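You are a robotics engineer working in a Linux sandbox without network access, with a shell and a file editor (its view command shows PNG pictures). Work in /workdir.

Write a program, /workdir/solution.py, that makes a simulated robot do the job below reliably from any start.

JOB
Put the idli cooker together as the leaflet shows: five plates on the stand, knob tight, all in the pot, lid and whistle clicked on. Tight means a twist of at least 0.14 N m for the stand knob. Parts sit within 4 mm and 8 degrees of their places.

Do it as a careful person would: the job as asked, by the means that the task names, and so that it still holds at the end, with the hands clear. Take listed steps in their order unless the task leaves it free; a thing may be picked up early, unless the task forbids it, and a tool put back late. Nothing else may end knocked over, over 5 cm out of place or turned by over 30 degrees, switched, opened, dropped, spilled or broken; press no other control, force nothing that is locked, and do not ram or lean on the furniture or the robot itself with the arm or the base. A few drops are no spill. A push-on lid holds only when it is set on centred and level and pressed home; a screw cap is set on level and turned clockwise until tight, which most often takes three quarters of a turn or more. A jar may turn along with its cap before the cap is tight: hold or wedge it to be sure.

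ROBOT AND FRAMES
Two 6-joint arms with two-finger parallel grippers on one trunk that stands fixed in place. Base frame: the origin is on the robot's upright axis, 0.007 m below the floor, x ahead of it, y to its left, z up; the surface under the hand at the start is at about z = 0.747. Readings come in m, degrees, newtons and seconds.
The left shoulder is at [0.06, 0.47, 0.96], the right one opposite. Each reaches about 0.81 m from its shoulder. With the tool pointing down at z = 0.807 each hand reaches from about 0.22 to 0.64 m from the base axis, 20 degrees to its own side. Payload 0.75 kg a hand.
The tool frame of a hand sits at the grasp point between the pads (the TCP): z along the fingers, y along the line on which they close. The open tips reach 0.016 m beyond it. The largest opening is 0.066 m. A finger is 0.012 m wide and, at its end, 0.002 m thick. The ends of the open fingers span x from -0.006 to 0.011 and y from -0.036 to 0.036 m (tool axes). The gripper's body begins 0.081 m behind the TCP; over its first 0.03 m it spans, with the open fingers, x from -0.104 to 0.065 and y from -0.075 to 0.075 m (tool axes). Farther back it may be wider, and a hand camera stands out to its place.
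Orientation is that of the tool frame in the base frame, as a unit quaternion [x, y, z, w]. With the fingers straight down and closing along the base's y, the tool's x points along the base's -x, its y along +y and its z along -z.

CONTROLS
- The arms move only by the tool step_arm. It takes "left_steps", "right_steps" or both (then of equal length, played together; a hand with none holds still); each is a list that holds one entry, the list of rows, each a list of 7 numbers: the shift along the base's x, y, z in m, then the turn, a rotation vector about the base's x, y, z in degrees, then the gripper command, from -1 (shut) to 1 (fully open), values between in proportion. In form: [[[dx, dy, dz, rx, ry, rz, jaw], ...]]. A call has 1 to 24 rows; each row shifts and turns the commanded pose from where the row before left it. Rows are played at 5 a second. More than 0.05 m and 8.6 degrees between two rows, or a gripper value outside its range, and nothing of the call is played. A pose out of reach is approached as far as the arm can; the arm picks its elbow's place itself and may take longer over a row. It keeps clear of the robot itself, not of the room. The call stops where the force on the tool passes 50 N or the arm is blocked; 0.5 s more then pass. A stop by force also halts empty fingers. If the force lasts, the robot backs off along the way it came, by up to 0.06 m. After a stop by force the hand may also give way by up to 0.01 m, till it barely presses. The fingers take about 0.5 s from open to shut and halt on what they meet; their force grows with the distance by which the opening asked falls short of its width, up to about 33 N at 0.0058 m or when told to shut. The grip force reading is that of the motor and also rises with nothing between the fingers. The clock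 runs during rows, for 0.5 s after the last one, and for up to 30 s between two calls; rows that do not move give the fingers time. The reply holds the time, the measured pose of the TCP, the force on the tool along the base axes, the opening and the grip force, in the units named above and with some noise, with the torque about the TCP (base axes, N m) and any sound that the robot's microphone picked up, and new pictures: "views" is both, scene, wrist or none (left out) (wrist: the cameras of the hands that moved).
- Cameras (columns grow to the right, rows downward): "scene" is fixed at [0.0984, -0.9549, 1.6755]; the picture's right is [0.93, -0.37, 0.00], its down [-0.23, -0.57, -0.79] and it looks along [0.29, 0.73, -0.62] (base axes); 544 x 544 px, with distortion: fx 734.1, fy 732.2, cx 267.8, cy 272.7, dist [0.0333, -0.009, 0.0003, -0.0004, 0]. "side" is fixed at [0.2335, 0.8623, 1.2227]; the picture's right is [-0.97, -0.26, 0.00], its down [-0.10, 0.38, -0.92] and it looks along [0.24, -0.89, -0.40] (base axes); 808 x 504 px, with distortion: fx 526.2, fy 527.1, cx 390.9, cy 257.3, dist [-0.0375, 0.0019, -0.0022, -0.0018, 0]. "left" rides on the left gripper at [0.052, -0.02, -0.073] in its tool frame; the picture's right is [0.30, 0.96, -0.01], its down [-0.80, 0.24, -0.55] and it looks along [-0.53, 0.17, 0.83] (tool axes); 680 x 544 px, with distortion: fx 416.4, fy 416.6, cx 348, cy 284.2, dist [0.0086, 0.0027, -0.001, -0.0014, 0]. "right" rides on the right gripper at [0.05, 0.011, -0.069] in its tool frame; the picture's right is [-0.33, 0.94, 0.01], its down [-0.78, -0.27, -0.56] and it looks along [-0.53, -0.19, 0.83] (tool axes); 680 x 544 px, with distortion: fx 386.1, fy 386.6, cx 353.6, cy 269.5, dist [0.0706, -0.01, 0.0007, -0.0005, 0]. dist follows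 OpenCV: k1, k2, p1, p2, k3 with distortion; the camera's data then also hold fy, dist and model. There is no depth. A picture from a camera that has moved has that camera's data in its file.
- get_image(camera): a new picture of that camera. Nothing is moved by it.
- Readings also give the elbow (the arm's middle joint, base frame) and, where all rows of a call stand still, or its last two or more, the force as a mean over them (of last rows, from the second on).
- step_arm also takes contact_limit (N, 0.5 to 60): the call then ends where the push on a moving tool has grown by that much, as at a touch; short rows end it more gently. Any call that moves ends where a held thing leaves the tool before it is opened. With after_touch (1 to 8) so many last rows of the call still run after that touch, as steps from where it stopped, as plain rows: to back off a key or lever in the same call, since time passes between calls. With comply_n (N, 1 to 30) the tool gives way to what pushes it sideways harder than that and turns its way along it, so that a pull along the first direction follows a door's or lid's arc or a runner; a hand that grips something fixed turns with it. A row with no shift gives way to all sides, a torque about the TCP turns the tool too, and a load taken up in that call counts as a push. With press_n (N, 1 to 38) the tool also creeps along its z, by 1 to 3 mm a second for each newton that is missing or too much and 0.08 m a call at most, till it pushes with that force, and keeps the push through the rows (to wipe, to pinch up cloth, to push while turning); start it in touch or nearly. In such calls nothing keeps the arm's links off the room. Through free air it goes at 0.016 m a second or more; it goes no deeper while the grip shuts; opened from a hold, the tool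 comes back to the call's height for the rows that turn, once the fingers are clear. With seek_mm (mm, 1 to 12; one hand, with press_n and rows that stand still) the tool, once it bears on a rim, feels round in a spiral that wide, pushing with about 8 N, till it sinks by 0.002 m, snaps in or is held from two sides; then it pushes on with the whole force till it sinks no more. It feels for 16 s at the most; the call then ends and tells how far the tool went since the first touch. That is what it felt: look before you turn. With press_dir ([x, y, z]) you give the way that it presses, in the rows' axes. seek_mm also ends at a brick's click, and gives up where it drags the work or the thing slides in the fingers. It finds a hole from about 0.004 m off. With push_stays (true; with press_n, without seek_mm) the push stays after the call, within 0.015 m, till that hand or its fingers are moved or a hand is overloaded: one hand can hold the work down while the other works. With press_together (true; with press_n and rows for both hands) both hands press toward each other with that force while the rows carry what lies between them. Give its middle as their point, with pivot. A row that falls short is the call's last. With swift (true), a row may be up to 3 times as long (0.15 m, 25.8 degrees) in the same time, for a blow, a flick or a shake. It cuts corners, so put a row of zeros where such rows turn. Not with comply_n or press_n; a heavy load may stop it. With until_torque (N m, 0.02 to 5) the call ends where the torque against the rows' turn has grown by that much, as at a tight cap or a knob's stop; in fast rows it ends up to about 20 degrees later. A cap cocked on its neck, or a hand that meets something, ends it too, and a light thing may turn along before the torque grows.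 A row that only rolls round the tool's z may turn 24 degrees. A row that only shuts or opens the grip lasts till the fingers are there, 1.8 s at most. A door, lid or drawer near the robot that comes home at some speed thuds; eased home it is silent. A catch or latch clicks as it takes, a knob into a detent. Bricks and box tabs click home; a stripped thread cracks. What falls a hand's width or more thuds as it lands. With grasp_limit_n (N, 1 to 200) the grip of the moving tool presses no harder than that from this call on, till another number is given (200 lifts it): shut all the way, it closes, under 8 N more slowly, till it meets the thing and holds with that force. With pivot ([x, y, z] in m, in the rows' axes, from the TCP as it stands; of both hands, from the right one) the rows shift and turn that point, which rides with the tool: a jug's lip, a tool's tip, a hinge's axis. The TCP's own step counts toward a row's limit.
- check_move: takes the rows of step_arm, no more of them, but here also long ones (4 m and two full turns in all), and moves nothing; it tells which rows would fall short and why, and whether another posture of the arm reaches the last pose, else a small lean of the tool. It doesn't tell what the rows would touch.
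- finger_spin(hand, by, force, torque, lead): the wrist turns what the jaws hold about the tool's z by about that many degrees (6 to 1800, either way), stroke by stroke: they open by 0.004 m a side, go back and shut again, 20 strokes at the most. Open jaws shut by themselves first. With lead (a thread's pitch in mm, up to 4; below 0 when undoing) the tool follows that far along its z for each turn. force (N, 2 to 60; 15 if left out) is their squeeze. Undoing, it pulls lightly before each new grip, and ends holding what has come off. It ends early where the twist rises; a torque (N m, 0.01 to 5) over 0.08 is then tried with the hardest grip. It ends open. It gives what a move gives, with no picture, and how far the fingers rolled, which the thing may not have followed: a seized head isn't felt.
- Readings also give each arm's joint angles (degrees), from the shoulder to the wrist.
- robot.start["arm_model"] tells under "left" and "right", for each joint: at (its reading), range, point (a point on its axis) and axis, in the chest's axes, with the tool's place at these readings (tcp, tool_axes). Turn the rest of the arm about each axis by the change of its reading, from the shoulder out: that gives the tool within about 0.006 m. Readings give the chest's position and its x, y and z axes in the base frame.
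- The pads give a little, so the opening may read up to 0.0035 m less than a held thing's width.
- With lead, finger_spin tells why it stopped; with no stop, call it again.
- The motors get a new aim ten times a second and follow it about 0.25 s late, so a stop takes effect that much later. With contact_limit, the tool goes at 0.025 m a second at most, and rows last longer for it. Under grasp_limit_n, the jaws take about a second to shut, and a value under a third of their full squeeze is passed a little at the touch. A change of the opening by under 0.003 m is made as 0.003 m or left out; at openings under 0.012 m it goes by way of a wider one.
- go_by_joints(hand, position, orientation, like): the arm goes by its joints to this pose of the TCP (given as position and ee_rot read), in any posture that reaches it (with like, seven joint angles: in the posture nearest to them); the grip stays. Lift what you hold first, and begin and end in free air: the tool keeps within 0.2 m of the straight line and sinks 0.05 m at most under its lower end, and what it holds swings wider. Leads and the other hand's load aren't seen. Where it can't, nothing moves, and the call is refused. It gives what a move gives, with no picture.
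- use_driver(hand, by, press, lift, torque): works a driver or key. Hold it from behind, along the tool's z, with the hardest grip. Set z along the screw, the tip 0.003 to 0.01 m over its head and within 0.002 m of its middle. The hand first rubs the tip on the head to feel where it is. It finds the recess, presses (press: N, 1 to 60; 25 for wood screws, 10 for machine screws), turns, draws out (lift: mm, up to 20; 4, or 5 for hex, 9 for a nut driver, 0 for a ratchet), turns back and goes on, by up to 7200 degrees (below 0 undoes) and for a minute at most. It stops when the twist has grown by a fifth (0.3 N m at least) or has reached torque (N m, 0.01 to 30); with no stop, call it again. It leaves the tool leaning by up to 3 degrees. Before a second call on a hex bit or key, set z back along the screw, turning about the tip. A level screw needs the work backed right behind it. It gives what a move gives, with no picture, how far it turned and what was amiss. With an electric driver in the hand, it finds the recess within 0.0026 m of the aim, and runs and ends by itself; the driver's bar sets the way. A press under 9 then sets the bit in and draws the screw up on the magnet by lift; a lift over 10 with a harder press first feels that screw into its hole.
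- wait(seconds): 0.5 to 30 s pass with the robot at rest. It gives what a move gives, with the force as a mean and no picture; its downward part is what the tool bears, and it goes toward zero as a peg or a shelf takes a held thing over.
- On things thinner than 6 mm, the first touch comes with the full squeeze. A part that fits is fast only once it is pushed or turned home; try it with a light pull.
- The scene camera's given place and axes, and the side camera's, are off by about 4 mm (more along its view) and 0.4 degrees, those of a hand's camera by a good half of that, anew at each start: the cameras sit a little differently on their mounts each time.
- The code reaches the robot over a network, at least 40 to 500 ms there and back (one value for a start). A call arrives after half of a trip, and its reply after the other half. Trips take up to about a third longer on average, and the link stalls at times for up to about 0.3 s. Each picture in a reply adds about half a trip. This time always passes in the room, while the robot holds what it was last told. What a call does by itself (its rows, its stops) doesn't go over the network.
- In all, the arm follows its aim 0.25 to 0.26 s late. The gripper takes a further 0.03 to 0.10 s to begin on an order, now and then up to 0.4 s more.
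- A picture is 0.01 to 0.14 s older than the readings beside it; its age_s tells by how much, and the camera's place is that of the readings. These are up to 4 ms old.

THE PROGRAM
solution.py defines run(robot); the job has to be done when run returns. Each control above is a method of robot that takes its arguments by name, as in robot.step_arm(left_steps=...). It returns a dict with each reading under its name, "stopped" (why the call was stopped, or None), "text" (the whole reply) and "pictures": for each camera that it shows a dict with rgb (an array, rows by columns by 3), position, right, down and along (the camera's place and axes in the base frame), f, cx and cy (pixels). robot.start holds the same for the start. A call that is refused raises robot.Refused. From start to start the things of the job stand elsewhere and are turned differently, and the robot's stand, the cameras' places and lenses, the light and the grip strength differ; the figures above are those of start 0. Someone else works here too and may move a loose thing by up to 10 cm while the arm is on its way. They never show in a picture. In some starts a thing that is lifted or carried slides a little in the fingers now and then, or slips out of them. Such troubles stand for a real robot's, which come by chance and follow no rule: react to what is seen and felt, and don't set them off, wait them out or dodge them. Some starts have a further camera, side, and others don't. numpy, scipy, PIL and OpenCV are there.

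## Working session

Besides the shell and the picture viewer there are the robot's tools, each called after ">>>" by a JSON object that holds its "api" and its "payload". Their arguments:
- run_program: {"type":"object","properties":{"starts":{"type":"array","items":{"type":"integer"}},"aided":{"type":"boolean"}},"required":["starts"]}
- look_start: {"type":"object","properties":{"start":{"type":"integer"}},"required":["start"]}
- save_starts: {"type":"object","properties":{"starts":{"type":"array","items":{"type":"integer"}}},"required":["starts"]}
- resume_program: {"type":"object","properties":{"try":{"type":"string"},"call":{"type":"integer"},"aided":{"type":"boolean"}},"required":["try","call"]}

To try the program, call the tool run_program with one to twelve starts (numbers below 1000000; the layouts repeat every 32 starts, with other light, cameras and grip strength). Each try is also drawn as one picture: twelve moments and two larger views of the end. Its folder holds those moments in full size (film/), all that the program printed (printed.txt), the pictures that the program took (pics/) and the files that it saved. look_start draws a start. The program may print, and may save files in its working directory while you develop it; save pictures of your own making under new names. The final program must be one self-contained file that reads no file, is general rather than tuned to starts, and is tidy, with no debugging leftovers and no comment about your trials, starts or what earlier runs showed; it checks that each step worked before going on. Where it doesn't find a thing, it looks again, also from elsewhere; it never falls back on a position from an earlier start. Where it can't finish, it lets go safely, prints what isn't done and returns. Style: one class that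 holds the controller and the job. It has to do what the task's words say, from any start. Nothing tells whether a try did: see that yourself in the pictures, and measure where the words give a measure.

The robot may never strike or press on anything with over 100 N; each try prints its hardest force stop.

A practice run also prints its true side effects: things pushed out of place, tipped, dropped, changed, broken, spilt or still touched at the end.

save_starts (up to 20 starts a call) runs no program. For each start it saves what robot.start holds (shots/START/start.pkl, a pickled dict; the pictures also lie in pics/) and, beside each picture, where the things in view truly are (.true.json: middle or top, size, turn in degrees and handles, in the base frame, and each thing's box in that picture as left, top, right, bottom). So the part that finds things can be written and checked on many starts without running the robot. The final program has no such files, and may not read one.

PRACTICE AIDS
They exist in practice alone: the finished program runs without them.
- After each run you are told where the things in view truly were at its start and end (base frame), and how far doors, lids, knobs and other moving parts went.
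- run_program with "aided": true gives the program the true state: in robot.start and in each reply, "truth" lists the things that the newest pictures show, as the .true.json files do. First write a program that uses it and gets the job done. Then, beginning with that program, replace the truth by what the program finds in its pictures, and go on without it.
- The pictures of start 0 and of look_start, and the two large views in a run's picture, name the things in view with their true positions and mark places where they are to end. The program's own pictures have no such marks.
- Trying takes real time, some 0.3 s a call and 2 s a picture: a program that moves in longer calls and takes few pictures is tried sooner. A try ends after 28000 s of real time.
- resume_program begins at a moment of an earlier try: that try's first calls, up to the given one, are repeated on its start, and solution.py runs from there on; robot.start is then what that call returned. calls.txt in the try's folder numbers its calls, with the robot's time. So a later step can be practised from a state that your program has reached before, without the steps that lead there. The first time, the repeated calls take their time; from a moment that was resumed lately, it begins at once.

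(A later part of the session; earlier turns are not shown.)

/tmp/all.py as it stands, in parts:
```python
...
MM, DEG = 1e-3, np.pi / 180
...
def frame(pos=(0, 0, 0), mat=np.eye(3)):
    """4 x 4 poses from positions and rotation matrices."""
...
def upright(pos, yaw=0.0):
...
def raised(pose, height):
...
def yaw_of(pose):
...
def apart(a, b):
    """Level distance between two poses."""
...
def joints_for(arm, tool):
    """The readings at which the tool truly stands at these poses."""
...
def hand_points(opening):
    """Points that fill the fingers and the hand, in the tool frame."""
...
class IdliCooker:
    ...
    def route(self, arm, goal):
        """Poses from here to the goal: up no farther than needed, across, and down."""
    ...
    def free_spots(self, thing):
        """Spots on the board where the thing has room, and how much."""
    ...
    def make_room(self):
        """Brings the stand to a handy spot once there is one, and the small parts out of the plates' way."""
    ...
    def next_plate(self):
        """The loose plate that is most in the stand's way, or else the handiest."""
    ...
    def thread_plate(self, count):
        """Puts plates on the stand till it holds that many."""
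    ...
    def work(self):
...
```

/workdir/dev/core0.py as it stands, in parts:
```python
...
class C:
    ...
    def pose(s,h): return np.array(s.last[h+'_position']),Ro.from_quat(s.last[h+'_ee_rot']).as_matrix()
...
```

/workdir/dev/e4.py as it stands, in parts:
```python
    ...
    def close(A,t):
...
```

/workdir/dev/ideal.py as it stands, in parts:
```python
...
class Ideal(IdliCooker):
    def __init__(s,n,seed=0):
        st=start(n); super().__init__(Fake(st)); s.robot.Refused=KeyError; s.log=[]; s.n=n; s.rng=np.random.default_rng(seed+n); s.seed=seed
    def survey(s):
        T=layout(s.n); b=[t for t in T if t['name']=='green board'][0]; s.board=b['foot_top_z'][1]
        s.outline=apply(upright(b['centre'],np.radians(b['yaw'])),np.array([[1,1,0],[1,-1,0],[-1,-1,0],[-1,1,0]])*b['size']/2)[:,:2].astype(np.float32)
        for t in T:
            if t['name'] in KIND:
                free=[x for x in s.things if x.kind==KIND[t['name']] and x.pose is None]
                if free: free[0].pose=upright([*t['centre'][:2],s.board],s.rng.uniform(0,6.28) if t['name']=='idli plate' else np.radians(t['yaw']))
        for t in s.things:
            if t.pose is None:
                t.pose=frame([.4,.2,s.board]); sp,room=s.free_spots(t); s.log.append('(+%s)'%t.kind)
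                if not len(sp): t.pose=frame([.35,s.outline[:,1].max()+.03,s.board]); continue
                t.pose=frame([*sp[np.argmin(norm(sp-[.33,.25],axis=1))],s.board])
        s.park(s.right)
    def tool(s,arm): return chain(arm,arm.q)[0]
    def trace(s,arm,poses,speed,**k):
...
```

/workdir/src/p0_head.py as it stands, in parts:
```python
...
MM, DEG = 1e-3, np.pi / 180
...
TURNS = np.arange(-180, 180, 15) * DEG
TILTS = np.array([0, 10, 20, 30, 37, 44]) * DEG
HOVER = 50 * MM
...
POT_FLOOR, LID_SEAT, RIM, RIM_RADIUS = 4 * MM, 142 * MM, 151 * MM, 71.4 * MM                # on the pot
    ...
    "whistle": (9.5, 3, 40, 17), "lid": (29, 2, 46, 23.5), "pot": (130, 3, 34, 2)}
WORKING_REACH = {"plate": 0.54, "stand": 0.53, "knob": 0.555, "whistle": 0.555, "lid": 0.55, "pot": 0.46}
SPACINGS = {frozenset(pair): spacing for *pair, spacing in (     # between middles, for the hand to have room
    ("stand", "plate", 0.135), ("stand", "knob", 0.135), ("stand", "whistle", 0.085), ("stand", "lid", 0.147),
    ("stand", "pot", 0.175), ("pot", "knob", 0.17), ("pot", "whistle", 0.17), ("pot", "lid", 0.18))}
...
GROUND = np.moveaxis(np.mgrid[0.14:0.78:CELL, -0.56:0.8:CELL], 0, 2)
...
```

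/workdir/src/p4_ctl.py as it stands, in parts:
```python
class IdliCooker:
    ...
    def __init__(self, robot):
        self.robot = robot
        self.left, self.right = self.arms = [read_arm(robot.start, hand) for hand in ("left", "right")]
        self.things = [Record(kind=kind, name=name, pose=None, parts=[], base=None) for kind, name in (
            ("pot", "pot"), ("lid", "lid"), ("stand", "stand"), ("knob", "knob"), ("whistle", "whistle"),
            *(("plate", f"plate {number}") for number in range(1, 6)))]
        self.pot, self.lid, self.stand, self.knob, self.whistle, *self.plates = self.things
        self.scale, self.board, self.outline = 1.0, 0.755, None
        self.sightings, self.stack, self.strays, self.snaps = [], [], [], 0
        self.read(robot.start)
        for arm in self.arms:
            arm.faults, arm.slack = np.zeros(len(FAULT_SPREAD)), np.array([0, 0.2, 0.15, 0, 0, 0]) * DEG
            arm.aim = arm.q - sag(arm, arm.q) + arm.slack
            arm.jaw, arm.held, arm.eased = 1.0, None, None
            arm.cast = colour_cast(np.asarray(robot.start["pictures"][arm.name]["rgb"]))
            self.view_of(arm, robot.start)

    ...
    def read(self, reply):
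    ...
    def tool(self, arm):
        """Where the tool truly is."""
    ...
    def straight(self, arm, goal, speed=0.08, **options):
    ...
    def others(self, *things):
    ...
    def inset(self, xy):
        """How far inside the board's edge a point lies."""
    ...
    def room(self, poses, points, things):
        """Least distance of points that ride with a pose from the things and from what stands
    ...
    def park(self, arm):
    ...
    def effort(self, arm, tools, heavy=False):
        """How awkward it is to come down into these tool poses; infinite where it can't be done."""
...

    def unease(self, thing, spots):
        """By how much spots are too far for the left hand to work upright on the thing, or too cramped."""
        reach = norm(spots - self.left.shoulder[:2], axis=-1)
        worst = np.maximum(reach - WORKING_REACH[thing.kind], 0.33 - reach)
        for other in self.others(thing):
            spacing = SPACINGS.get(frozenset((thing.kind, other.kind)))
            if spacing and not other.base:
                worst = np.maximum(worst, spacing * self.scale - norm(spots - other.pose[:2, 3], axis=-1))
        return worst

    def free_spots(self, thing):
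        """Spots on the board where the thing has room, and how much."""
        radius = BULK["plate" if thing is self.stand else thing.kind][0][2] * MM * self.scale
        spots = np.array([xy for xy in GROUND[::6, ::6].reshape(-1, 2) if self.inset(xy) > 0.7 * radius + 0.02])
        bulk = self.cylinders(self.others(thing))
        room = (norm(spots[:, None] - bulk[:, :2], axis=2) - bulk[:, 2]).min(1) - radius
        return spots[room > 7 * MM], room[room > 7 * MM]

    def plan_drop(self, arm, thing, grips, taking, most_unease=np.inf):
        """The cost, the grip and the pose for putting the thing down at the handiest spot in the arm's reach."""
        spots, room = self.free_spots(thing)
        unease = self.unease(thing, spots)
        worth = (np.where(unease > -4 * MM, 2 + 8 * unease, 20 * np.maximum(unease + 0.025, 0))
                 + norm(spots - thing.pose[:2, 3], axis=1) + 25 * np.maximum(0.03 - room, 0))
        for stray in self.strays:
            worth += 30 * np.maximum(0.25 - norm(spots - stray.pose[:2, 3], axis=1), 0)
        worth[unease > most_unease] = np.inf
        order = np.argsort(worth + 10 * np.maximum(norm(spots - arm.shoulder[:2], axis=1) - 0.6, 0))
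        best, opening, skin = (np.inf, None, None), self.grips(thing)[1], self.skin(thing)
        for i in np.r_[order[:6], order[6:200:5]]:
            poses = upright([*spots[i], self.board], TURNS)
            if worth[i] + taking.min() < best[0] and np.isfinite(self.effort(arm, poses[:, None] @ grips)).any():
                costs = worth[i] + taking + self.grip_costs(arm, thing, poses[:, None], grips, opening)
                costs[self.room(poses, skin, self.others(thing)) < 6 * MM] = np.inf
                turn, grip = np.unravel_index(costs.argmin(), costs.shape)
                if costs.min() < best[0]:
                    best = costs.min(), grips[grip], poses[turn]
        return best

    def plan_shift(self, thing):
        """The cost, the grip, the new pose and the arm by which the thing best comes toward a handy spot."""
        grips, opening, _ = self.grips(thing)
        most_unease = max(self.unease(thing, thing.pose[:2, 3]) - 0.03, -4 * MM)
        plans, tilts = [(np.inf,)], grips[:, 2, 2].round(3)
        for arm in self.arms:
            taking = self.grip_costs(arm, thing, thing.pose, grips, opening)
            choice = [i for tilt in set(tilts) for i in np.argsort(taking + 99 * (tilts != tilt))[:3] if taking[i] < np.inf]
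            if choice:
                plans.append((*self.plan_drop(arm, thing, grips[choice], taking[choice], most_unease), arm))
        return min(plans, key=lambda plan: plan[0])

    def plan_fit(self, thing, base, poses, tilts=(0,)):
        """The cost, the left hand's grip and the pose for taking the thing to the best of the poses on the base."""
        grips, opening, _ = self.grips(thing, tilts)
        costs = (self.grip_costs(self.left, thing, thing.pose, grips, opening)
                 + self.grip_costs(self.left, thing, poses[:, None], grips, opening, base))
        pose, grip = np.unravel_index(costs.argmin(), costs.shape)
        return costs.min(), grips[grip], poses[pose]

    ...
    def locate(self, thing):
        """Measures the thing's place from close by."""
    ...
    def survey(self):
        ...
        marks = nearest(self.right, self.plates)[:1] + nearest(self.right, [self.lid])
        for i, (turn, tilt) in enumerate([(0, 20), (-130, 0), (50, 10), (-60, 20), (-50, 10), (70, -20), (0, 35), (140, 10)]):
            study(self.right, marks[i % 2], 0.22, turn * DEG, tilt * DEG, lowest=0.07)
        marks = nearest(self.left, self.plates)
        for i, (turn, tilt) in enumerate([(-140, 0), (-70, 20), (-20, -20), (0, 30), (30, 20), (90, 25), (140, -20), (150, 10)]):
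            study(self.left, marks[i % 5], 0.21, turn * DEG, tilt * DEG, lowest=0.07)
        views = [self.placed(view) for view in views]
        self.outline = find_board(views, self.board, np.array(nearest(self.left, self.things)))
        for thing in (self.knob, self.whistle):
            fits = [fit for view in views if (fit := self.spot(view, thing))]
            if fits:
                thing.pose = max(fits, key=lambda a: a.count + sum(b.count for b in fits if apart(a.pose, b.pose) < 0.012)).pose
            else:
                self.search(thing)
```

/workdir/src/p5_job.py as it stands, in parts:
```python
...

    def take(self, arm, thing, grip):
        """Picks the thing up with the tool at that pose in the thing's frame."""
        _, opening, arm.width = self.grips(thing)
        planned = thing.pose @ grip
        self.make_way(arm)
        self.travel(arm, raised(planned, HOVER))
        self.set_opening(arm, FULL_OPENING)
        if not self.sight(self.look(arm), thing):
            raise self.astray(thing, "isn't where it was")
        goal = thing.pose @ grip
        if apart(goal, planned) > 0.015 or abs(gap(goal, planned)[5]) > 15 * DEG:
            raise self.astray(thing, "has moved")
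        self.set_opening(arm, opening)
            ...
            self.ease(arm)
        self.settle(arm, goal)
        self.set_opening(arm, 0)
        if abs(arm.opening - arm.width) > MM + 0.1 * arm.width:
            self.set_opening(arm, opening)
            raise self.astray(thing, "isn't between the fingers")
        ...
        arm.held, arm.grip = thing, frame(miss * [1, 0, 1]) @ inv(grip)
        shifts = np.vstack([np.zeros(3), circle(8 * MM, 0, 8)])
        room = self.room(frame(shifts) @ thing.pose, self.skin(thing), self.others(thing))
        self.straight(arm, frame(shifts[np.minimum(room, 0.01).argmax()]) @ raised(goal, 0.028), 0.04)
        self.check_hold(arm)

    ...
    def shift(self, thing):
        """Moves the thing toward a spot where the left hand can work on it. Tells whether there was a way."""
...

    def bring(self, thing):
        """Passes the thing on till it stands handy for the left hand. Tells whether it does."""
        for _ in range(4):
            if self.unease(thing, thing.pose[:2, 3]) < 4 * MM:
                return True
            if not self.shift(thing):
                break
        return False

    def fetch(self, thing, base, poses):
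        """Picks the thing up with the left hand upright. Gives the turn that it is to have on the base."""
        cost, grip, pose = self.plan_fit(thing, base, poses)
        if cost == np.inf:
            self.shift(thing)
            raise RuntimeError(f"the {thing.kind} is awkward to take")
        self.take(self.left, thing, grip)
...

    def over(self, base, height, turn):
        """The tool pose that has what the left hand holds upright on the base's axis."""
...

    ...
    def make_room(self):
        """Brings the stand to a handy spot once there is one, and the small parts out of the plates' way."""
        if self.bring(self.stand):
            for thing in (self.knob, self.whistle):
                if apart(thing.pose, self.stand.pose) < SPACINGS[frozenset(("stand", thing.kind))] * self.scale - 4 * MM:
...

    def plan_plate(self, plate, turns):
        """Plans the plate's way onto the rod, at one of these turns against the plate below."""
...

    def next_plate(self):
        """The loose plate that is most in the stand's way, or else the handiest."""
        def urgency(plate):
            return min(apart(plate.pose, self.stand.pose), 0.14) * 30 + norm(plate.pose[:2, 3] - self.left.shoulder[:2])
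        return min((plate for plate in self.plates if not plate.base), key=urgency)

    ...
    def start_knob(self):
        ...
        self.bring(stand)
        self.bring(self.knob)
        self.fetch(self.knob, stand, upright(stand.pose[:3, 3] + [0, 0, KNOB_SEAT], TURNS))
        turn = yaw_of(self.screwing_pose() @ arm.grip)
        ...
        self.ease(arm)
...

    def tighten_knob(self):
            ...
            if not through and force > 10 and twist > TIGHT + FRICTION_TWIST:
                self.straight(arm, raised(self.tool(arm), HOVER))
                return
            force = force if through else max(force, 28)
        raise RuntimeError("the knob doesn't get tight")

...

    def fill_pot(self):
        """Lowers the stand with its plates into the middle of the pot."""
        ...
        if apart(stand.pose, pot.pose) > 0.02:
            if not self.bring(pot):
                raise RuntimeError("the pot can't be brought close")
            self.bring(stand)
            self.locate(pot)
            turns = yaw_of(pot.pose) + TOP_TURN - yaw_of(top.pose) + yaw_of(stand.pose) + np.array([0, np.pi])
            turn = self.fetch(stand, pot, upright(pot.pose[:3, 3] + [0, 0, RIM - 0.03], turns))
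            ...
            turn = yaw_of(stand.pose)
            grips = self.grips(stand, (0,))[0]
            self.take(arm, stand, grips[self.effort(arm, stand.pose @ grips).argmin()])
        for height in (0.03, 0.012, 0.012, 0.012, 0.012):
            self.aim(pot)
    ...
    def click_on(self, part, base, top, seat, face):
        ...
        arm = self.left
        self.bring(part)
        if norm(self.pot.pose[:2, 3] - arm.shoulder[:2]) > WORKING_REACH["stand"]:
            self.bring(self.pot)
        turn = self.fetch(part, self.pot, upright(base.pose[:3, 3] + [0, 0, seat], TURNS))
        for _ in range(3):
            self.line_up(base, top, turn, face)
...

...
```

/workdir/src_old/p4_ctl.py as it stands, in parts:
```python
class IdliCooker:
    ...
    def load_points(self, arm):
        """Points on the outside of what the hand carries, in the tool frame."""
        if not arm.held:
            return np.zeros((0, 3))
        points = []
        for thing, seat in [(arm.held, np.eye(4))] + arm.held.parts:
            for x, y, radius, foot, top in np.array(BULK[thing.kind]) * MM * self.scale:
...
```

View /workdir/dev/m0.png

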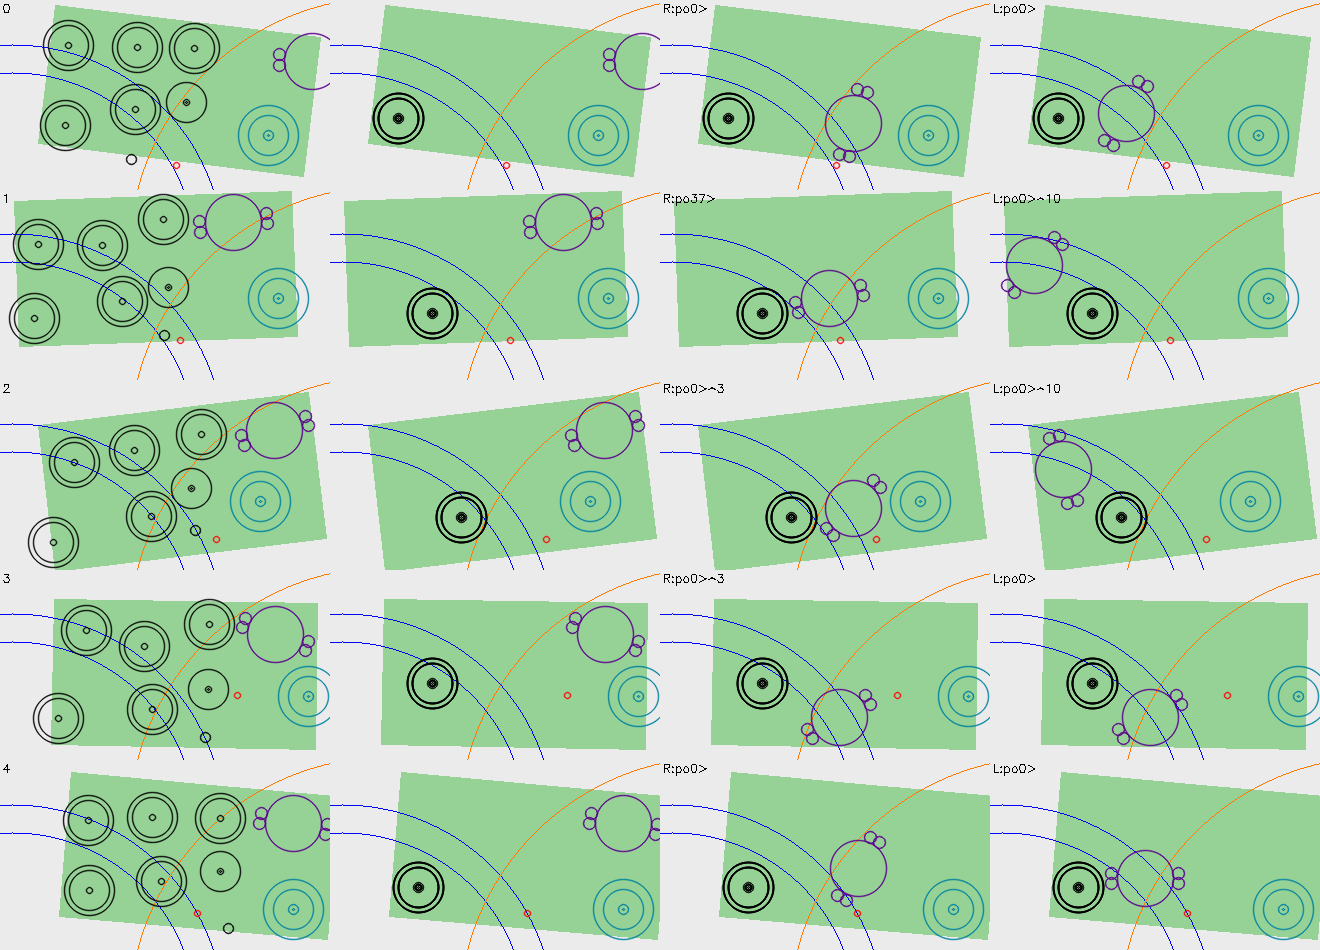

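```bash
cd /workdir && python3 - <<'EOF'
s=open('src/p0_head.py').read()
a=s.index('SPACINGS'); b=s.index('STAGGER')
s=s[:a]+'''SPACINGS = {                                                      # from a part's middle to others', for room to work
    "plate": {"stand": 0.14, "pot": 0.18},
    "stand": {"plate": 0.135, "whistle": 0.085, "knob": 0.105, "lid": 0.147, "pot": 0.175, "lane": 0.175},
    "knob": {"stand": 0.135, "pot": 0.16},
    "whistle": {"stand": 0.085, "pot": 0.16, "lane": 0.105},
    "lid": {"pot": 0.17},
    "pot": {"stand": 0.17, "whistle": 0.11, "lid": 0.165}}
'''+s[b:]
s=s.replace('"pot": 0.46}','"pot": 0.45}')
open('src/p0_head.py','w').write(s)
s=open('src/p4_ctl.py').read()
a=s.index('    def unease'); b=s.index('    def free_spots')
s=s[:a]+'''    def unease(self, thing, spots, without=None):
        """By how much spots are too far for the left hand to work upright on the thing, or too cramped."""
        reach = norm(spots - self.left.shoulder[:2], axis=-1)
        worst = np.maximum(reach - WORKING_REACH[thing.kind], 0.33 - reach)
        for other in self.others(thing, without):
            spacing = SPACINGS[thing.kind].get(other.kind)
            if spacing and not other.base:
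                worst = np.maximum(worst, spacing * self.scale - norm(spots - other.pose[:2, 3], axis=-1))
        return np.maximum(worst, self.in_lane(thing, spots)) if self.tight else worst

    def in_lane(self, thing, spots):
        """By how much the thing would be in the way by which the pot is to come."""
        if self.lane is None or "lane" not in SPACINGS[thing.kind]:
            return np.full(spots.shape[:-1], -1.0)
        return SPACINGS[thing.kind]["lane"] * self.scale - cKDTree(self.lane).query(spots)[0]

    def plan_lane(self):
        """The pot's way along the board's front, from where the left hand takes it over to where it is filled."""
        spots = self.board_spots(RIM_RADIUS + 0.01)
        left, right = (norm(spots - arm.shoulder[:2], axis=1) for arm in self.arms)
        return np.linspace(*(spots[np.argmin(3 * abs(left - reach) + np.maximum(right, 0.58) + 0.2 * abs(spots[:, 0] - 0.4))]
                             for reach in (0.6, 0.43)), 8)

    def board_spots(self, margin):
        return np.array([xy for xy in GROUND[::5, ::5].reshape(-1, 2) if self.inset(xy) > margin])

'''+s[b:]
s=s.replace("np.array([xy for xy in GROUND[::6, ::6].reshape(-1, 2) if self.inset(xy) > 0.7 * radius + 0.02])","self.board_spots(0.6 * radius + 0.02)")
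s=s.replace("self.scale, self.board, self.outline = 1.0, 0.755, None","self.scale, self.board, self.outline, self.lane, self.tight = 1.0, 0.755, None, None, False")
s=s.replace("+ 25 * np.maximum(0.03 - room, 0))\n","+ 25 * np.maximum(0.03 - room, 0)\n                 + np.clip(50 * (self.in_lane(thing, spots) + 0.015), 0, 1.2))\n")
s=s.replace("        for thing in (self.knob, self.whistle):\n            fits","        self.lane = self.plan_lane()\n        for thing in (self.knob, self.whistle):\n            fits")
s=s.replace("order[6:200:5]","order[6:280:7]")
open('src/p4_ctl.py','w').write(s)
s=open('src/p5_job.py').read()
s=s.replace('''        """The loose plate that is most in the stand's way, or else the handiest."""
        def urgency(plate):
            return min(apart(plate.pose, self.stand.pose), 0.14) * 30 + norm(plate.pose[:2, 3] - self.left.shoulder[:2])
''','''        """The loose plate that is most in the stand's way, or else the one that frees the best spot for it."""
        def urgency(plate):
            xy = plate.pose[:2, 3]
            return (30 * min(apart(plate.pose, self.stand.pose), 0.133 * self.scale) + max(0.06 - self.inset(xy), 0)
                    + max(self.unease(self.stand, xy, plate), 0) + 0.3 * np.clip(self.in_lane(self.stand, xy), 0, 0.06))
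''')
s=s.replace('''                self.straight(arm, raised(self.tool(arm), HOVER))
                return
''','''                self.straight(arm, raised(self.tool(arm), HOVER))
                self.tight = True
                return
''')
s=s.replace('''            if not self.bring(pot):
                raise RuntimeError("the pot can't be brought close")
            self.bring(stand)
            self.locate(pot)
''','''            self.bring_pot()
''')
s=s.replace('''    def fill_pot(self):''','''    def bring_pot(self):
        """Clears the pot's way and brings it to where the left hand can reach into it."""
        for thing in (self.stand, self.whistle):
            if self.in_lane(thing, thing.pose[:2, 3]) > 4 * MM:
                self.bring(thing)
        self.bring(self.pot)
        if norm(self.pot.pose[:2, 3] - self.left.shoulder[:2]) > WORKING_REACH["pot"] + 0.035:
            raise RuntimeError("the pot can't be brought close")
        self.lane = None
        self.locate(self.pot)

    def fill_pot(self):''')
open('src/p5_job.py','w').write(s)
s=open('dev/ideal.py').read()
s=s.replace("        s.park(s.right)\n","        s.park(s.right); s.lane=s.plan_lane()\n")
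open('dev/ideal.py','w').write(s)
EOF
cd dev; time python3 ideal.py "range(32)"
```

```text
0 3s st10> pl0 st0>^3 Setback: frozenset({'knob', 'stand'}). Not done: plate 2 on the stand, plate 3 on the stand, plate 4 on the st
1 3s pl10 st10> Setback: frozenset({'knob', 'stand'}). Not done: plate 2 on the stand, plate 3 on the stand, plate 4 on the st
2 4s pl10 st10> Setback: frozenset({'knob', 'stand'}). Not done: plate 2 on the stand, plate 3 on the stand, plate 4 on the st
3 3s pl20 st20>^3 Setback: frozenset({'knob', 'stand'}). Not done: plate 2 on the stand, plate 3 on the stand, plate 4 on the st
4 2s pl30 st30>^3 Setback: frozenset({'knob', 'stand'}). Not done: plate 2 on the stand, plate 3 on the stand, plate 4 on the st
5 0s st0> Setback: frozenset({'knob', 'stand'}). Not done: plate 1 on the stand, plate 2 on the stand, plate 3 on the st
6 2s pl0 st0>^3 Setback: frozenset({'knob', 'stand'}). Not done: plate 2 on the stand, plate 3 on the stand, plate 4 on the st
7 3s st10> pl0 st0>^3 Setback: frozenset({'knob', 'stand'}). Not done: plate 2 on the stand, plate 3 on the stand, plate 4 on the st
8 0s  Setback: frozenset({'knob', 'stand'}). Not done: plate 1 on the stand, plate 2 on the stand, plate 3 on the st
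9 3s pl20 pl20 st20> Setback: frozenset({'knob', 'stand'}). Not done: plate 3 on the stand, plate 4 on the stand, plate 5 on the st
10 1s st0> Setback: frozenset({'knob', 'stand'}). Not done: plate 1 on the stand, plate 2 on the stand, plate 3 on the st
11 7s R:st10> R:st10> pl20 st20> Setback: frozenset({'knob', 'stand'}). Not done: plate 2 on the stand, plate 3 on the stand, plate 4 on the st
12 3s pl20 st20> Setback: frozenset({'knob', 'stand'}). Not done: plate 2 on the stand, plate 3 on the stand, plate 4 on the st
13 2s pl0 st0>^3 Setback: frozenset({'knob', 'stand'}). Not done: plate 2 on the stand, plate 3 on the stand, plate 4 on the st
14 0s  Setback: frozenset({'knob', 'stand'}). Not done: plate 1 on the stand, plate 2 on the stand, plate 3 on the st
15 1s pl20 Setback: frozenset({'knob', 'stand'}). Not done: plate 2 on the stand, plate 3 on the stand, plate 4 on the st
16 0s  Setback: frozenset({'knob', 'stand'}). Not done: plate 1 on the stand, plate 2 on the stand, plate 3 on the st
17 3s pl10 st10> Setback: frozenset({'knob', 'stand'}). Not done: plate 2 on the stand, plate 3 on the stand, plate 4 on the st
18 0s  Setback: frozenset({'knob', 'stand'}). Not done: plate 1 on the stand, plate 2 on the stand, plate 3 on the st
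19 1s pl0 st0> Setback: frozenset({'knob', 'stand'}). Not done: plate 2 on the stand, plate 3 on the stand, plate 4 on the st
20 1s st0> Setback: frozenset({'knob', 'stand'}). Not done: plate 1 on the stand, plate 2 on the stand, plate 3 on the st
21 3s st10> pl0 st0>^3 Setback: frozenset({'knob', 'stand'}). Not done: plate 2 on the stand, plate 3 on the stand, plate 4 on the st
22 0s  Setback: frozenset({'knob', 'stand'}). Not done: plate 1 on the stand, plate 2 on the stand, plate 3 on the st
23 4s st20> pl10 st10>^3 Setback: frozenset({'knob', 'stand'}). Not done: plate 2 on the stand, plate 3 on the stand, plate 4 on the st
24 0s st0> Setback: frozenset({'knob', 'stand'}). Not done: plate 1 on the stand, plate 2 on the stand, plate 3 on the st
25 0s st0> Setback: frozenset({'knob', 'stand'}). Not done: plate 1 on the stand, plate 2 on the stand, plate 3 on the st
26 0s st0> Setback: frozenset({'knob', 'stand'}). Not done: plate 1 on the stand, plate 2 on the stand, plate 3 on the st
27 2s pl0 st0> Setback: frozenset({'knob', 'stand'}). Not done: plate 2 on the stand, plate 3 on the stand, plate 4 on the st
28 0s  Setback: frozenset({'knob', 'stand'}). Not done: plate 1 on the stand, plate 2 on the stand, plate 3 on the st
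29 0s  Setback: frozenset({'knob', 'stand'}). Not done: plate 1 on the stand, plate 2 on the stand, plate 3 on the st
30 2s pl30 st30>^3 Setback: frozenset({'knob', 'stand'}). Not done: plate 2 on the stand, plate 3 on the stand, plate 4 on the st
31 4s R:st0> pl20 st20> Setback: frozenset({'knob', 'stand'}). Not done: plate 2 on the stand, plate 3 on the stand, plate 4 on the st
real	0m38.191s
user	1m11.429s
sys	0m0.640s
```

```bash
cd /workdir && python3 - <<'EOF'
s=open('src/p5_job.py').read()
a=s.index('        if self.bring(self.stand):\n'); b=s.index('    def plan_plate')
s=s[:a]+'''        stand = self.stand
        if self.stack and (self.unease(stand, self.free_spots(stand)[0]) < -4 * MM).any():
            self.bring(stand)
        stays = self.stack and self.unease(stand, stand.pose[:2, 3]) < 4 * MM
        for thing in (self.knob, self.whistle):
            if apart(thing.pose, stand.pose) < (SPACINGS[thing.kind]["stand"] - 5 * MM if stays else 0.08) * self.scale:
                self.shift(thing)

'''+s[b:]
s=s.replace('''            if cost == np.inf:
                raise RuntimeError("the plate can't''','''            if cost == np.inf:
                self.shift(stand)
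                raise RuntimeError("the plate can't''')
open('src/p5_job.py','w').write(s)
EOF
cd dev; sed -i 's/Refused=KeyError/Refused=EOFError/' ideal.py; time python3 ideal.py "range(32)" | sed 's/pl0/p/g'
```

```text
0 20s pl10 st10> kn0>^3 p p pl10 pl37>^8 p kn0 st0> R:po37>^1 st0 R:li0> li10>^15 li0 R:wh20> wh0 
1 15s pl10 st10> p p p pl30 kn0 st0> wh0> R:po44> st0 R:li0> li10>^15 li0 wh20> wh0 
2 15s pl10 st10> p p p pl37 kn0 st0> wh10> R:po20>^3 st0 R:li0> li10>^15 li0 wh0> wh0 
3 16s R:wh0>^3 pl20 st20>^3 p p p pl44> p kn0 wh0> R:po30> st0 R:li0> li10>^13 li0 wh0> wh0 
4 16s pl30 st30>^3 p p pl10 R:pl30> p R:kn10> kn0 wh0> R:po37> st0 R:li0> li10>^15 li0 wh0 
5 12s p st0>^3 p p pl10 p kn0 wh0> R:po37>^3 st0 li20>^5 li0 wh0 
6 7s p st0>^3 p p p pl20 kn0 R:po37> st0 li30>^3 li0 wh0 
7 13s pl10 st10>^3 p p pl10 pl30 kn0 wh0> R:po37>^3 po0> st0 li10>^15 li0 wh20> wh0 
8 14s p p p pl10 p kn0 st0> wh0> R:po30>^3 st0 li20>^5 li0 wh0>^3 wh0 
9 11s pl20 pl20 st20> R:kn0> p p pl37 kn0 st0> wh0> R:po30> st0 R:li0> li10>^15 li0 wh0 
10 10s p st0> p p pl20 p kn0 wh0> R:po30> st0 li20>^3 li0 wh0> wh0 
11 15s pl37 R:st30> kn0>^3 p pl10 pl20 R:pl44> pl30 kn0 st0> wh0> R:po37> st0 R:li0> li0>^15 li0 wh0 
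12 15s pl20 st20> kn0> p p pl20 st0> st0> st0> st0> st0> st0> st0> Setback: the plate can't be taken to the stand. Not done: plate 5 on the stand, knob tight, all in the pot, li
13 9s p st0>^3 p p p pl20 kn0 wh0> R:po37> po0> st0 R:li20> li0 wh0 
14 14s p kn0>^3 p p p pl10 kn0 st0> wh0> R:po37> st0 li20>^3 li0 wh0 
15 12s pl20 R:kn20> p p p p kn0 st0> wh0> R:po37> st0 li30>^3 li0 wh0 
16 16s p p p pl10 p kn0 st0> wh0> R:po37> st0 li20>^5 li0 wh20> wh0 
17 13s pl10 st10> p p p pl37 R:kn10> kn0>^3 kn0 st0> wh0> R:po30> st0 R:li0> li10>^15 li0 wh0 
18 11s p p p p pl20 kn0 st0> wh10> R:po44> st0 li30>^5 li0 wh0 
19 12s p st0> kn0> p p p p kn0 wh0> R:po44> st0 li20>^6 li0 wh0> wh0 
20 17s p st0> p p p pl20> p R:kn10>^3 kn0 st0> wh0> R:po37> st0 li20>^15 li0 wh0 
21 13s pl10 st10>^3 p p p pl30 kn0 wh10> R:po30> st0 R:li0> li10>^15 li0 wh0> wh0 
22 16s p p p p pl30 kn0 st0> wh0> R:po44> st0 li20>^15 li0 wh20> wh0 
23 10s pl30 pl20 st20>^3 p pl10 p kn0 wh0> R:po30> st0 R:li0> li10>^15 li0 wh0 
24 22s R:wh0> pl20 st0> p p p p kn20>^10 kn0 st0> R:po20> st0 R:li0> li20>^5 li0 wh0>^15 wh0 
25 15s pl10 st0>^3 p p p pl37> !room-4 p kn0 wh0> R:po44>^3 st0 li20>^3 li0 wh0> wh0 
26 14s p st0>^3 p p p pl20 kn0 wh10> R:po37> st0 li30>^3 li0 wh0> wh0 
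27 12s kn0>^3 p p p pl10 p kn0 st0> wh0> po30> st0 li10>^15 li0 wh0 
28 16s p p p pl10 p kn0 st0> wh0> R:po30>^3 st0 li10>^15 li0 wh0> wh0 
29 13s p p p pl10 p kn0 st0> wh0> R:po30> st0 li20>^13 li0 wh0 
30 14s pl30 st30>^3 p p pl10 R:pl37> p kn0 wh0> R:po37> st0 R:li0> li10>^15 li0 wh0 
31 21s pl30 R:st20> p p pl20 R:pl30> pl30 R:kn0> kn10>^10 kn0 st10> R:po37> st10> st0 R:li0> li10>^15 li0 wh0>^13 wh0 Setback: the stand is awkward to take.
real	3m57.196s
user	7m40.340s
sys	0m1.547s
```

```bash
cd /workdir && python3 - <<'EOF'
s=open('src/p0_head.py').read()
s=s.replace('"whistle": 0.555, "lid": 0.55,','"whistle": 0.58, "lid": 0.65,')
s=s.replace('"pot": 0.16, "lane": 0.105}','"pot": 0.16, "lane": 0.13}').replace('"whistle": 0.11, "lid": 0.165}','"whistle": 0.125, "lid": 0.165}')
open('src/p0_head.py','w').write(s)
s=open('src/p4_ctl.py').read()
s=s.replace('''        return np.linspace(*(spots[np.argmin(3 * abs(left - reach) + np.maximum(right, 0.58) + 0.2 * abs(spots[:, 0] - 0.4))]
                             for reach in (0.6, 0.43)), 8)''','''        cost = np.maximum(right, 0.58) + 5 * np.maximum(0.135 - norm(spots - self.whistle.pose[:2, 3], axis=1), 0)
        berth = spots[np.argmin(cost + 3 * np.maximum(left - 0.44, 0))]
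        return np.linspace(spots[np.argmin(cost + 3 * abs(left - 0.6) + 0.2 * norm(spots - berth, axis=1))], berth, 8)''')
s=s.replace("        self.lane = self.plan_lane()\n","")+"        self.lane = self.plan_lane()\n"
s=s.replace("def plan_fit(self, thing, base, poses, tilts=(0,)):","def plan_fit(self, thing, base, poses, tilts):")
s=s.replace("        worth[unease > most_unease] = np.inf\n","        if not arm.held:\n            gain = max(self.unease(thing, thing.pose[:2, 3]) - 0.03, -4 * MM) - unease\n            worth[(gain < 0) | (norm(spots - thing.pose[:2, 3], axis=1) < 0.03)] = np.inf\n")
s=s.replace(", taking, most_unease=np.inf):",", taking):").replace("taking[choice], most_unease)","taking[choice])").replace("        most_unease = max(self.unease(thing, thing.pose[:2, 3]) - 0.03, -4 * MM)\n","")
open('src/p4_ctl.py','w').write(s)
s=open('src/p5_job.py').read()
a=s.index('    def fetch'); b=s.index('    def over(')
s=s[:a]+'''    def fetch(self, thing, base, poses, tilts=(0,)):
        """Gets the thing into the left hand, fit for one of the poses on the base. Gives that pose's turn."""
        for most in (2, 3, 5, 9):
            cost, grip, pose = self.plan_fit(thing, base, poses, tilts)
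            if cost < most or not self.shift(thing) and cost < np.inf:
                self.take(self.left, thing, grip)
                return yaw_of(pose)
        raise RuntimeError(f"the {thing.kind} can't be taken")

    def take_upright(self, thing):
        """Grips the thing, by what is on top of it, with the left hand upright."""
        grips = self.grips(thing, (0,))[0]
        self.grasp(self.left, thing, grips[abs(joints_for(self.left, thing.pose @ grips)[:, 5]).argmin()])

'''+s[b:]
s=s.replace('''    def take(self, arm, thing, grip):
        """Picks the thing up with the tool at that pose in the thing's frame."""''','''    def grasp(self, arm, thing, grip):
        """Grips the thing with the tool at that pose in the thing's frame."""''')
s=s.replace('''        shifts = np.vstack([np.zeros(3), circle''','''
    def take(self, arm, thing, grip):
        """Grips the thing and lifts it, away from what stands close."""
        self.grasp(arm, thing, grip)
        shifts = np.vstack([np.zeros(3), circle''').replace("@ raised(goal, 0.028), 0.04)","@ raised(thing.pose @ grip, 0.028), 0.04)")
s=s.replace('''            grips = self.grips(stand, (0,))[0]
            self.take(arm, stand, grips[self.effort(arm, stand.pose @ grips).argmin()])
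''','''            self.take_upright(stand)
''')
s=s.replace("        self.bring(self.knob)\n","").replace("        self.bring(part)\n","")
s=s.replace('''        for thing in (self.stand, self.whistle):
            if self.in_lane(thing, thing.pose[:2, 3]) > 4 * MM:
                self.bring(thing)
        self.bring(self.pot)
        if norm(self.pot.pose[:2, 3] - self.left.shoulder[:2]) > WORKING_REACH["pot"] + 0.035:
''','''        if self.unease(self.pot, self.pot.pose[:2, 3]) > 4 * MM:
            self.lane = self.plan_lane()
            for thing in (self.stand, self.whistle):
                if self.in_lane(thing, thing.pose[:2, 3]) > 0.015:
                    self.bring(thing)
            self.bring(self.pot, 0.02)
        if norm(self.pot.pose[:2, 3] - self.left.shoulder[:2]) > WORKING_REACH["pot"] + 0.035:
            self.shift(self.whistle)
''')
s=s.replace('''    def bring(self, thing):
        """Passes the thing on till it stands handy for the left hand. Tells whether it does."""
        for _ in range(4):
            if self.unease(thing, thing.pose[:2, 3]) < 4 * MM:
                return True
            if not self.shift(thing):
                break
        return False
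''','''    def bring(self, thing, bearable=4 * MM):
        """Passes the thing on till it stands handy for the left hand, as far as there is room."""
        for _ in range(4):
            if self.unease(thing, thing.pose[:2, 3]) < bearable or not self.shift(thing):
                break
''')
s=s.replace("upright(base.pose[:3, 3] + [0, 0, seat], TURNS))\n        for _ in range(3):","upright(base.pose[:3, 3] + [0, 0, seat], TURNS), TILTS[:3 + (part is self.lid)])\n        for _ in range(3):")
s=s.replace("        return min((plate for plate in self.plates if not plate.base), key=urgency)","""        loose = [plate for plate in self.plates if not plate.base]
        if self.stack and self.unease(self.stand, self.stand.pose[:2, 3]) < 4 * MM:
            return max(loose, key=lambda plate: norm(plate.pose[:2, 3] - self.left.shoulder[:2]))
        return min(loose, key=urgency)""").replace('''The loose plate that is most in the stand's way, or else the one that frees the best spot for it."""''','''The plate that is most in the stand's way or frees the best spot for it; once the stand
        is settled, the farthest, which is easiest to get at while the stack is low."""''')
open('src/p5_job.py','w').write(s)
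EOF
cd dev; time python3 ideal.py "range(32)" | sed 's/pl0/p/g'
```

```text
0 13s pl10 st10> kn0>^3 pl37 !lee-11 !lee-11 pl10 p p kn0 st0> R:po37>^1 st0 R:li0> li20 wh20 
1 12s pl10 st10> pl37 p p p kn0 st0> R:po44> st0 R:li0> li20 R:wh30> wh0 
2 13s pl10 st10> pl37 p p p kn0 st0> R:po20>^3 st0 R:li0> li20 wh0 
3 12s R:wh0>^3 pl20 st20>^3 pl44>^3 pl10 p p p kn0 R:po30> st0 R:li0> li20 wh0 
4 8s pl30 st30>^3 R:pl30> pl20 pl10 p p kn0 R:po37> st0 R:li0> li20 wh0 
5 8s p st0>^3 pl10 p p p kn0 wh0> R:po37>^3 st0 li20 wh0 
6 4s p st0>^3 pl20 p p p kn0 R:po37> st0 li30 wh0 
7 7s pl10 st10>^3 pl30 pl10 p p kn0 wh0> R:po44> st0 li10 wh0 
8 10s p pl10 p p p kn0 st0> wh0> R:po30>^3 st0 li20 wh0 
9 12s pl20 pl20 st20>^3 pl37 p p kn0 R:po0> po0> st0 R:li0> li20 wh30> wh0 
10 11s p st0> pl20 p p p kn0 R:po37> st0 li30 R:wh20> wh0 
11 12s pl37 R:st30> kn0>^3 R:pl44> pl30 pl20 p p kn0 st0> R:po37> st0 R:li10> li20 wh0 
12 11s pl20 st20> kn0> st0> st0> st0> st0> st0> st0> st0> Setback: the plate can't be taken to the stand. Not done: plate 2 on the stand, plate 3 on the stand, plate 4 
13 8s p st0>^3 pl20 p p p kn0 wh0> R:po30> po0> st0 li30 wh0 
14 8s p kn0>^3 pl10 p p p kn0 st0> wh0> R:po37> st0 li20 wh0 
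15 9s pl20 R:kn20> p p p p kn0 st0> wh0> R:po37> st0 li30 wh0 
16 8s p pl10 p p p kn0 st0> wh0> R:po37> st0 li20 wh0 
17 12s pl10 st10> pl37 p p p R:kn10> kn0 st0> R:po0>^3 po0> st0 R:li0> li20 wh0 
18 5s p pl20 p p p kn0 st0> R:po44>^3 st0 li30 wh0 
19 9s p st0>^3 p p p p kn0 wh0> po30>^2 st0 li30 wh0 
20 10s p st0> pl20 p p p R:kn10>^3 kn0 st0> wh0> R:po37> st0 li20 wh0 
21 10s pl10 st10>^3 pl30> p p p p kn0 R:po30> st0 R:li10> li20>^5 li20 wh10 Setback: there is no free way for the hand.
22 4s p pl30 p p p kn0 st0> R:po44> st0 li30 wh20 
23 7s pl30 pl20 st20>^3 p p p kn0 wh0> R:po30> st0 R:li0> li20 wh0 
24 14s R:wh0> pl20 p st0>^3 p p p R:kn0> kn0 R:po20> st0 R:li0> li20 wh0 !room1 
25 7s pl10 st0>^3 pl37>^3 !room-4 p pl10 p p kn0 wh0> R:po44>^3 st0 li20 wh0 
26 5s p st0>^3 pl20 p p p kn0 R:po37> st0 li30 wh10 
27 8s kn0>^3 p pl10 p p p kn0 st0> wh0> po30> st0 li10 wh0 
28 9s p p p p p kn0 st0> wh0> R:po30>^3 st0 li10 wh0 
29 7s p pl10 p p p kn0 st0> po30> st0 li20 wh0 
30 7s pl30 st30>^3 pl37 pl10 p p kn0 R:po37> st0 R:li10> li20 wh0 
31 16s pl30 R:st20> R:pl30> pl30 pl20 p p R:kn0> kn10>^10 kn0 st0> R:po37> st0 R:li0> li20 wh0 
real	2m42.101s
user	5m7.148s
sys	0m1.909s
```

```bash
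cd /workdir/dev && cat > i2.py <<'EOF'
from ideal import *
d=Ideal(12); d.survey(); d.thread_plate(1); d.make_room(); p=d.next_plate()
print([(t.kind[:2],t.pose[:2,3]) for t in d.things if not t.base], d.outline[:,0].max())
g,o,_=d.grips(p)
for a in d.arms:
    e=d.effort(a,p.pose@g); r=d.room(p.pose@g,hand_points(o),d.others(p)); print(a.name,p.pose[:2,3],[(round(np.arccos(-g[i,2,2])/DEG),round(float(e[i]),1),round(r[i]*1e3)) for i in np.nonzero(np.isfinite(e))[0]])
class V(Ideal):
    def trace(s,arm,poses,speed,**k):
        n=len(s.log); r=super().trace(arm,poses,speed)
        if len(s.log)>n: print(s.n,s.log[-1],[f.name for f in traceback.extract_stack()[-4:-1]],joints_for(arm,poses[[0,-1]])/DEG,poses[0,:3,3],poses[-1,:3,3])
        return r
    def travel(s,arm,goal):
        if s.route(arm,goal) is None: print(s.n,'noway',[f.name for f in traceback.extract_stack()[-4:-1]],arm.q/DEG,joints_for(arm,goal)/DEG,s.tool(arm)[:3,3],goal[:3,3])
        super().travel(arm,goal)
np.set_printoptions(precision=2)
for n in (0,21,25): V(n).work()
EOF
python3 i2.py
```

```text
[('po', array([ 0.58, -0.21])), ('li', array([ 0.39, -0.16])), ('st', array([0.42, 0.13])), ('kn', array([0.34, 0.01])), ('wh', array([ 0.4, -0.3])), ('pl', array([0.44, 0.29])), ('pl', array([0.58, 0.12])), ('pl', array([0.58, 0.3 ])), ('pl', array([ 0.59, -0.02]))] 0.68969417
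left [ 0.59 -0.02] []
right [ 0.59 -0.02] [(37, 1.1, -2), (44, 1.2, -1), (37, 0.8, -11), (44, 0.9, -10), (37, 0.9, -10), (44, 1.0, -16), (44, 1.3, -19)]
0 !lee-11 ['thread_plate', 'lower', 'straight'] [[ 43.94  14.73 110.68   1.98  17.55  -2.63]
 [ 43.94  25.85 113.86  10.18   3.35 -10.95]] [0.42 0.12 0.9 ] [0.42 0.12 0.82]
0 !lee-11 ['thread_plate', 'let_go', 'straight'] [[ 43.94  25.85 113.86  10.43   3.29 -11.16]
 [ 43.94  11.29 108.15   1.49  23.51  -2.12]] [0.42 0.12 0.82] [0.42 0.12 0.94]
The idli cooker is put together.
21 noway ['<lambda>', 'click_on', 'line_up'] [ 54.03  58.91  41.28 -13.77  64.67  43.25] [ 49.4    4.87 103.56  -1.92  51.63   5.33] [ 0.47 -0.02  0.82] [0.35 0.14 0.97]
Setback: there is no free way for the hand.
The idli cooker is put together.
25 !room-4 ['put_down', 'travel', 'travel'] [[  29.88   56.21   53.58   27.27   40.18  -45.66]
 [  34.34   46.19   73.56   38.31   72.57 -116.58]] [0.61 0.09 0.82] [0.4  0.09 0.82]
The idli cooker is put together.
```

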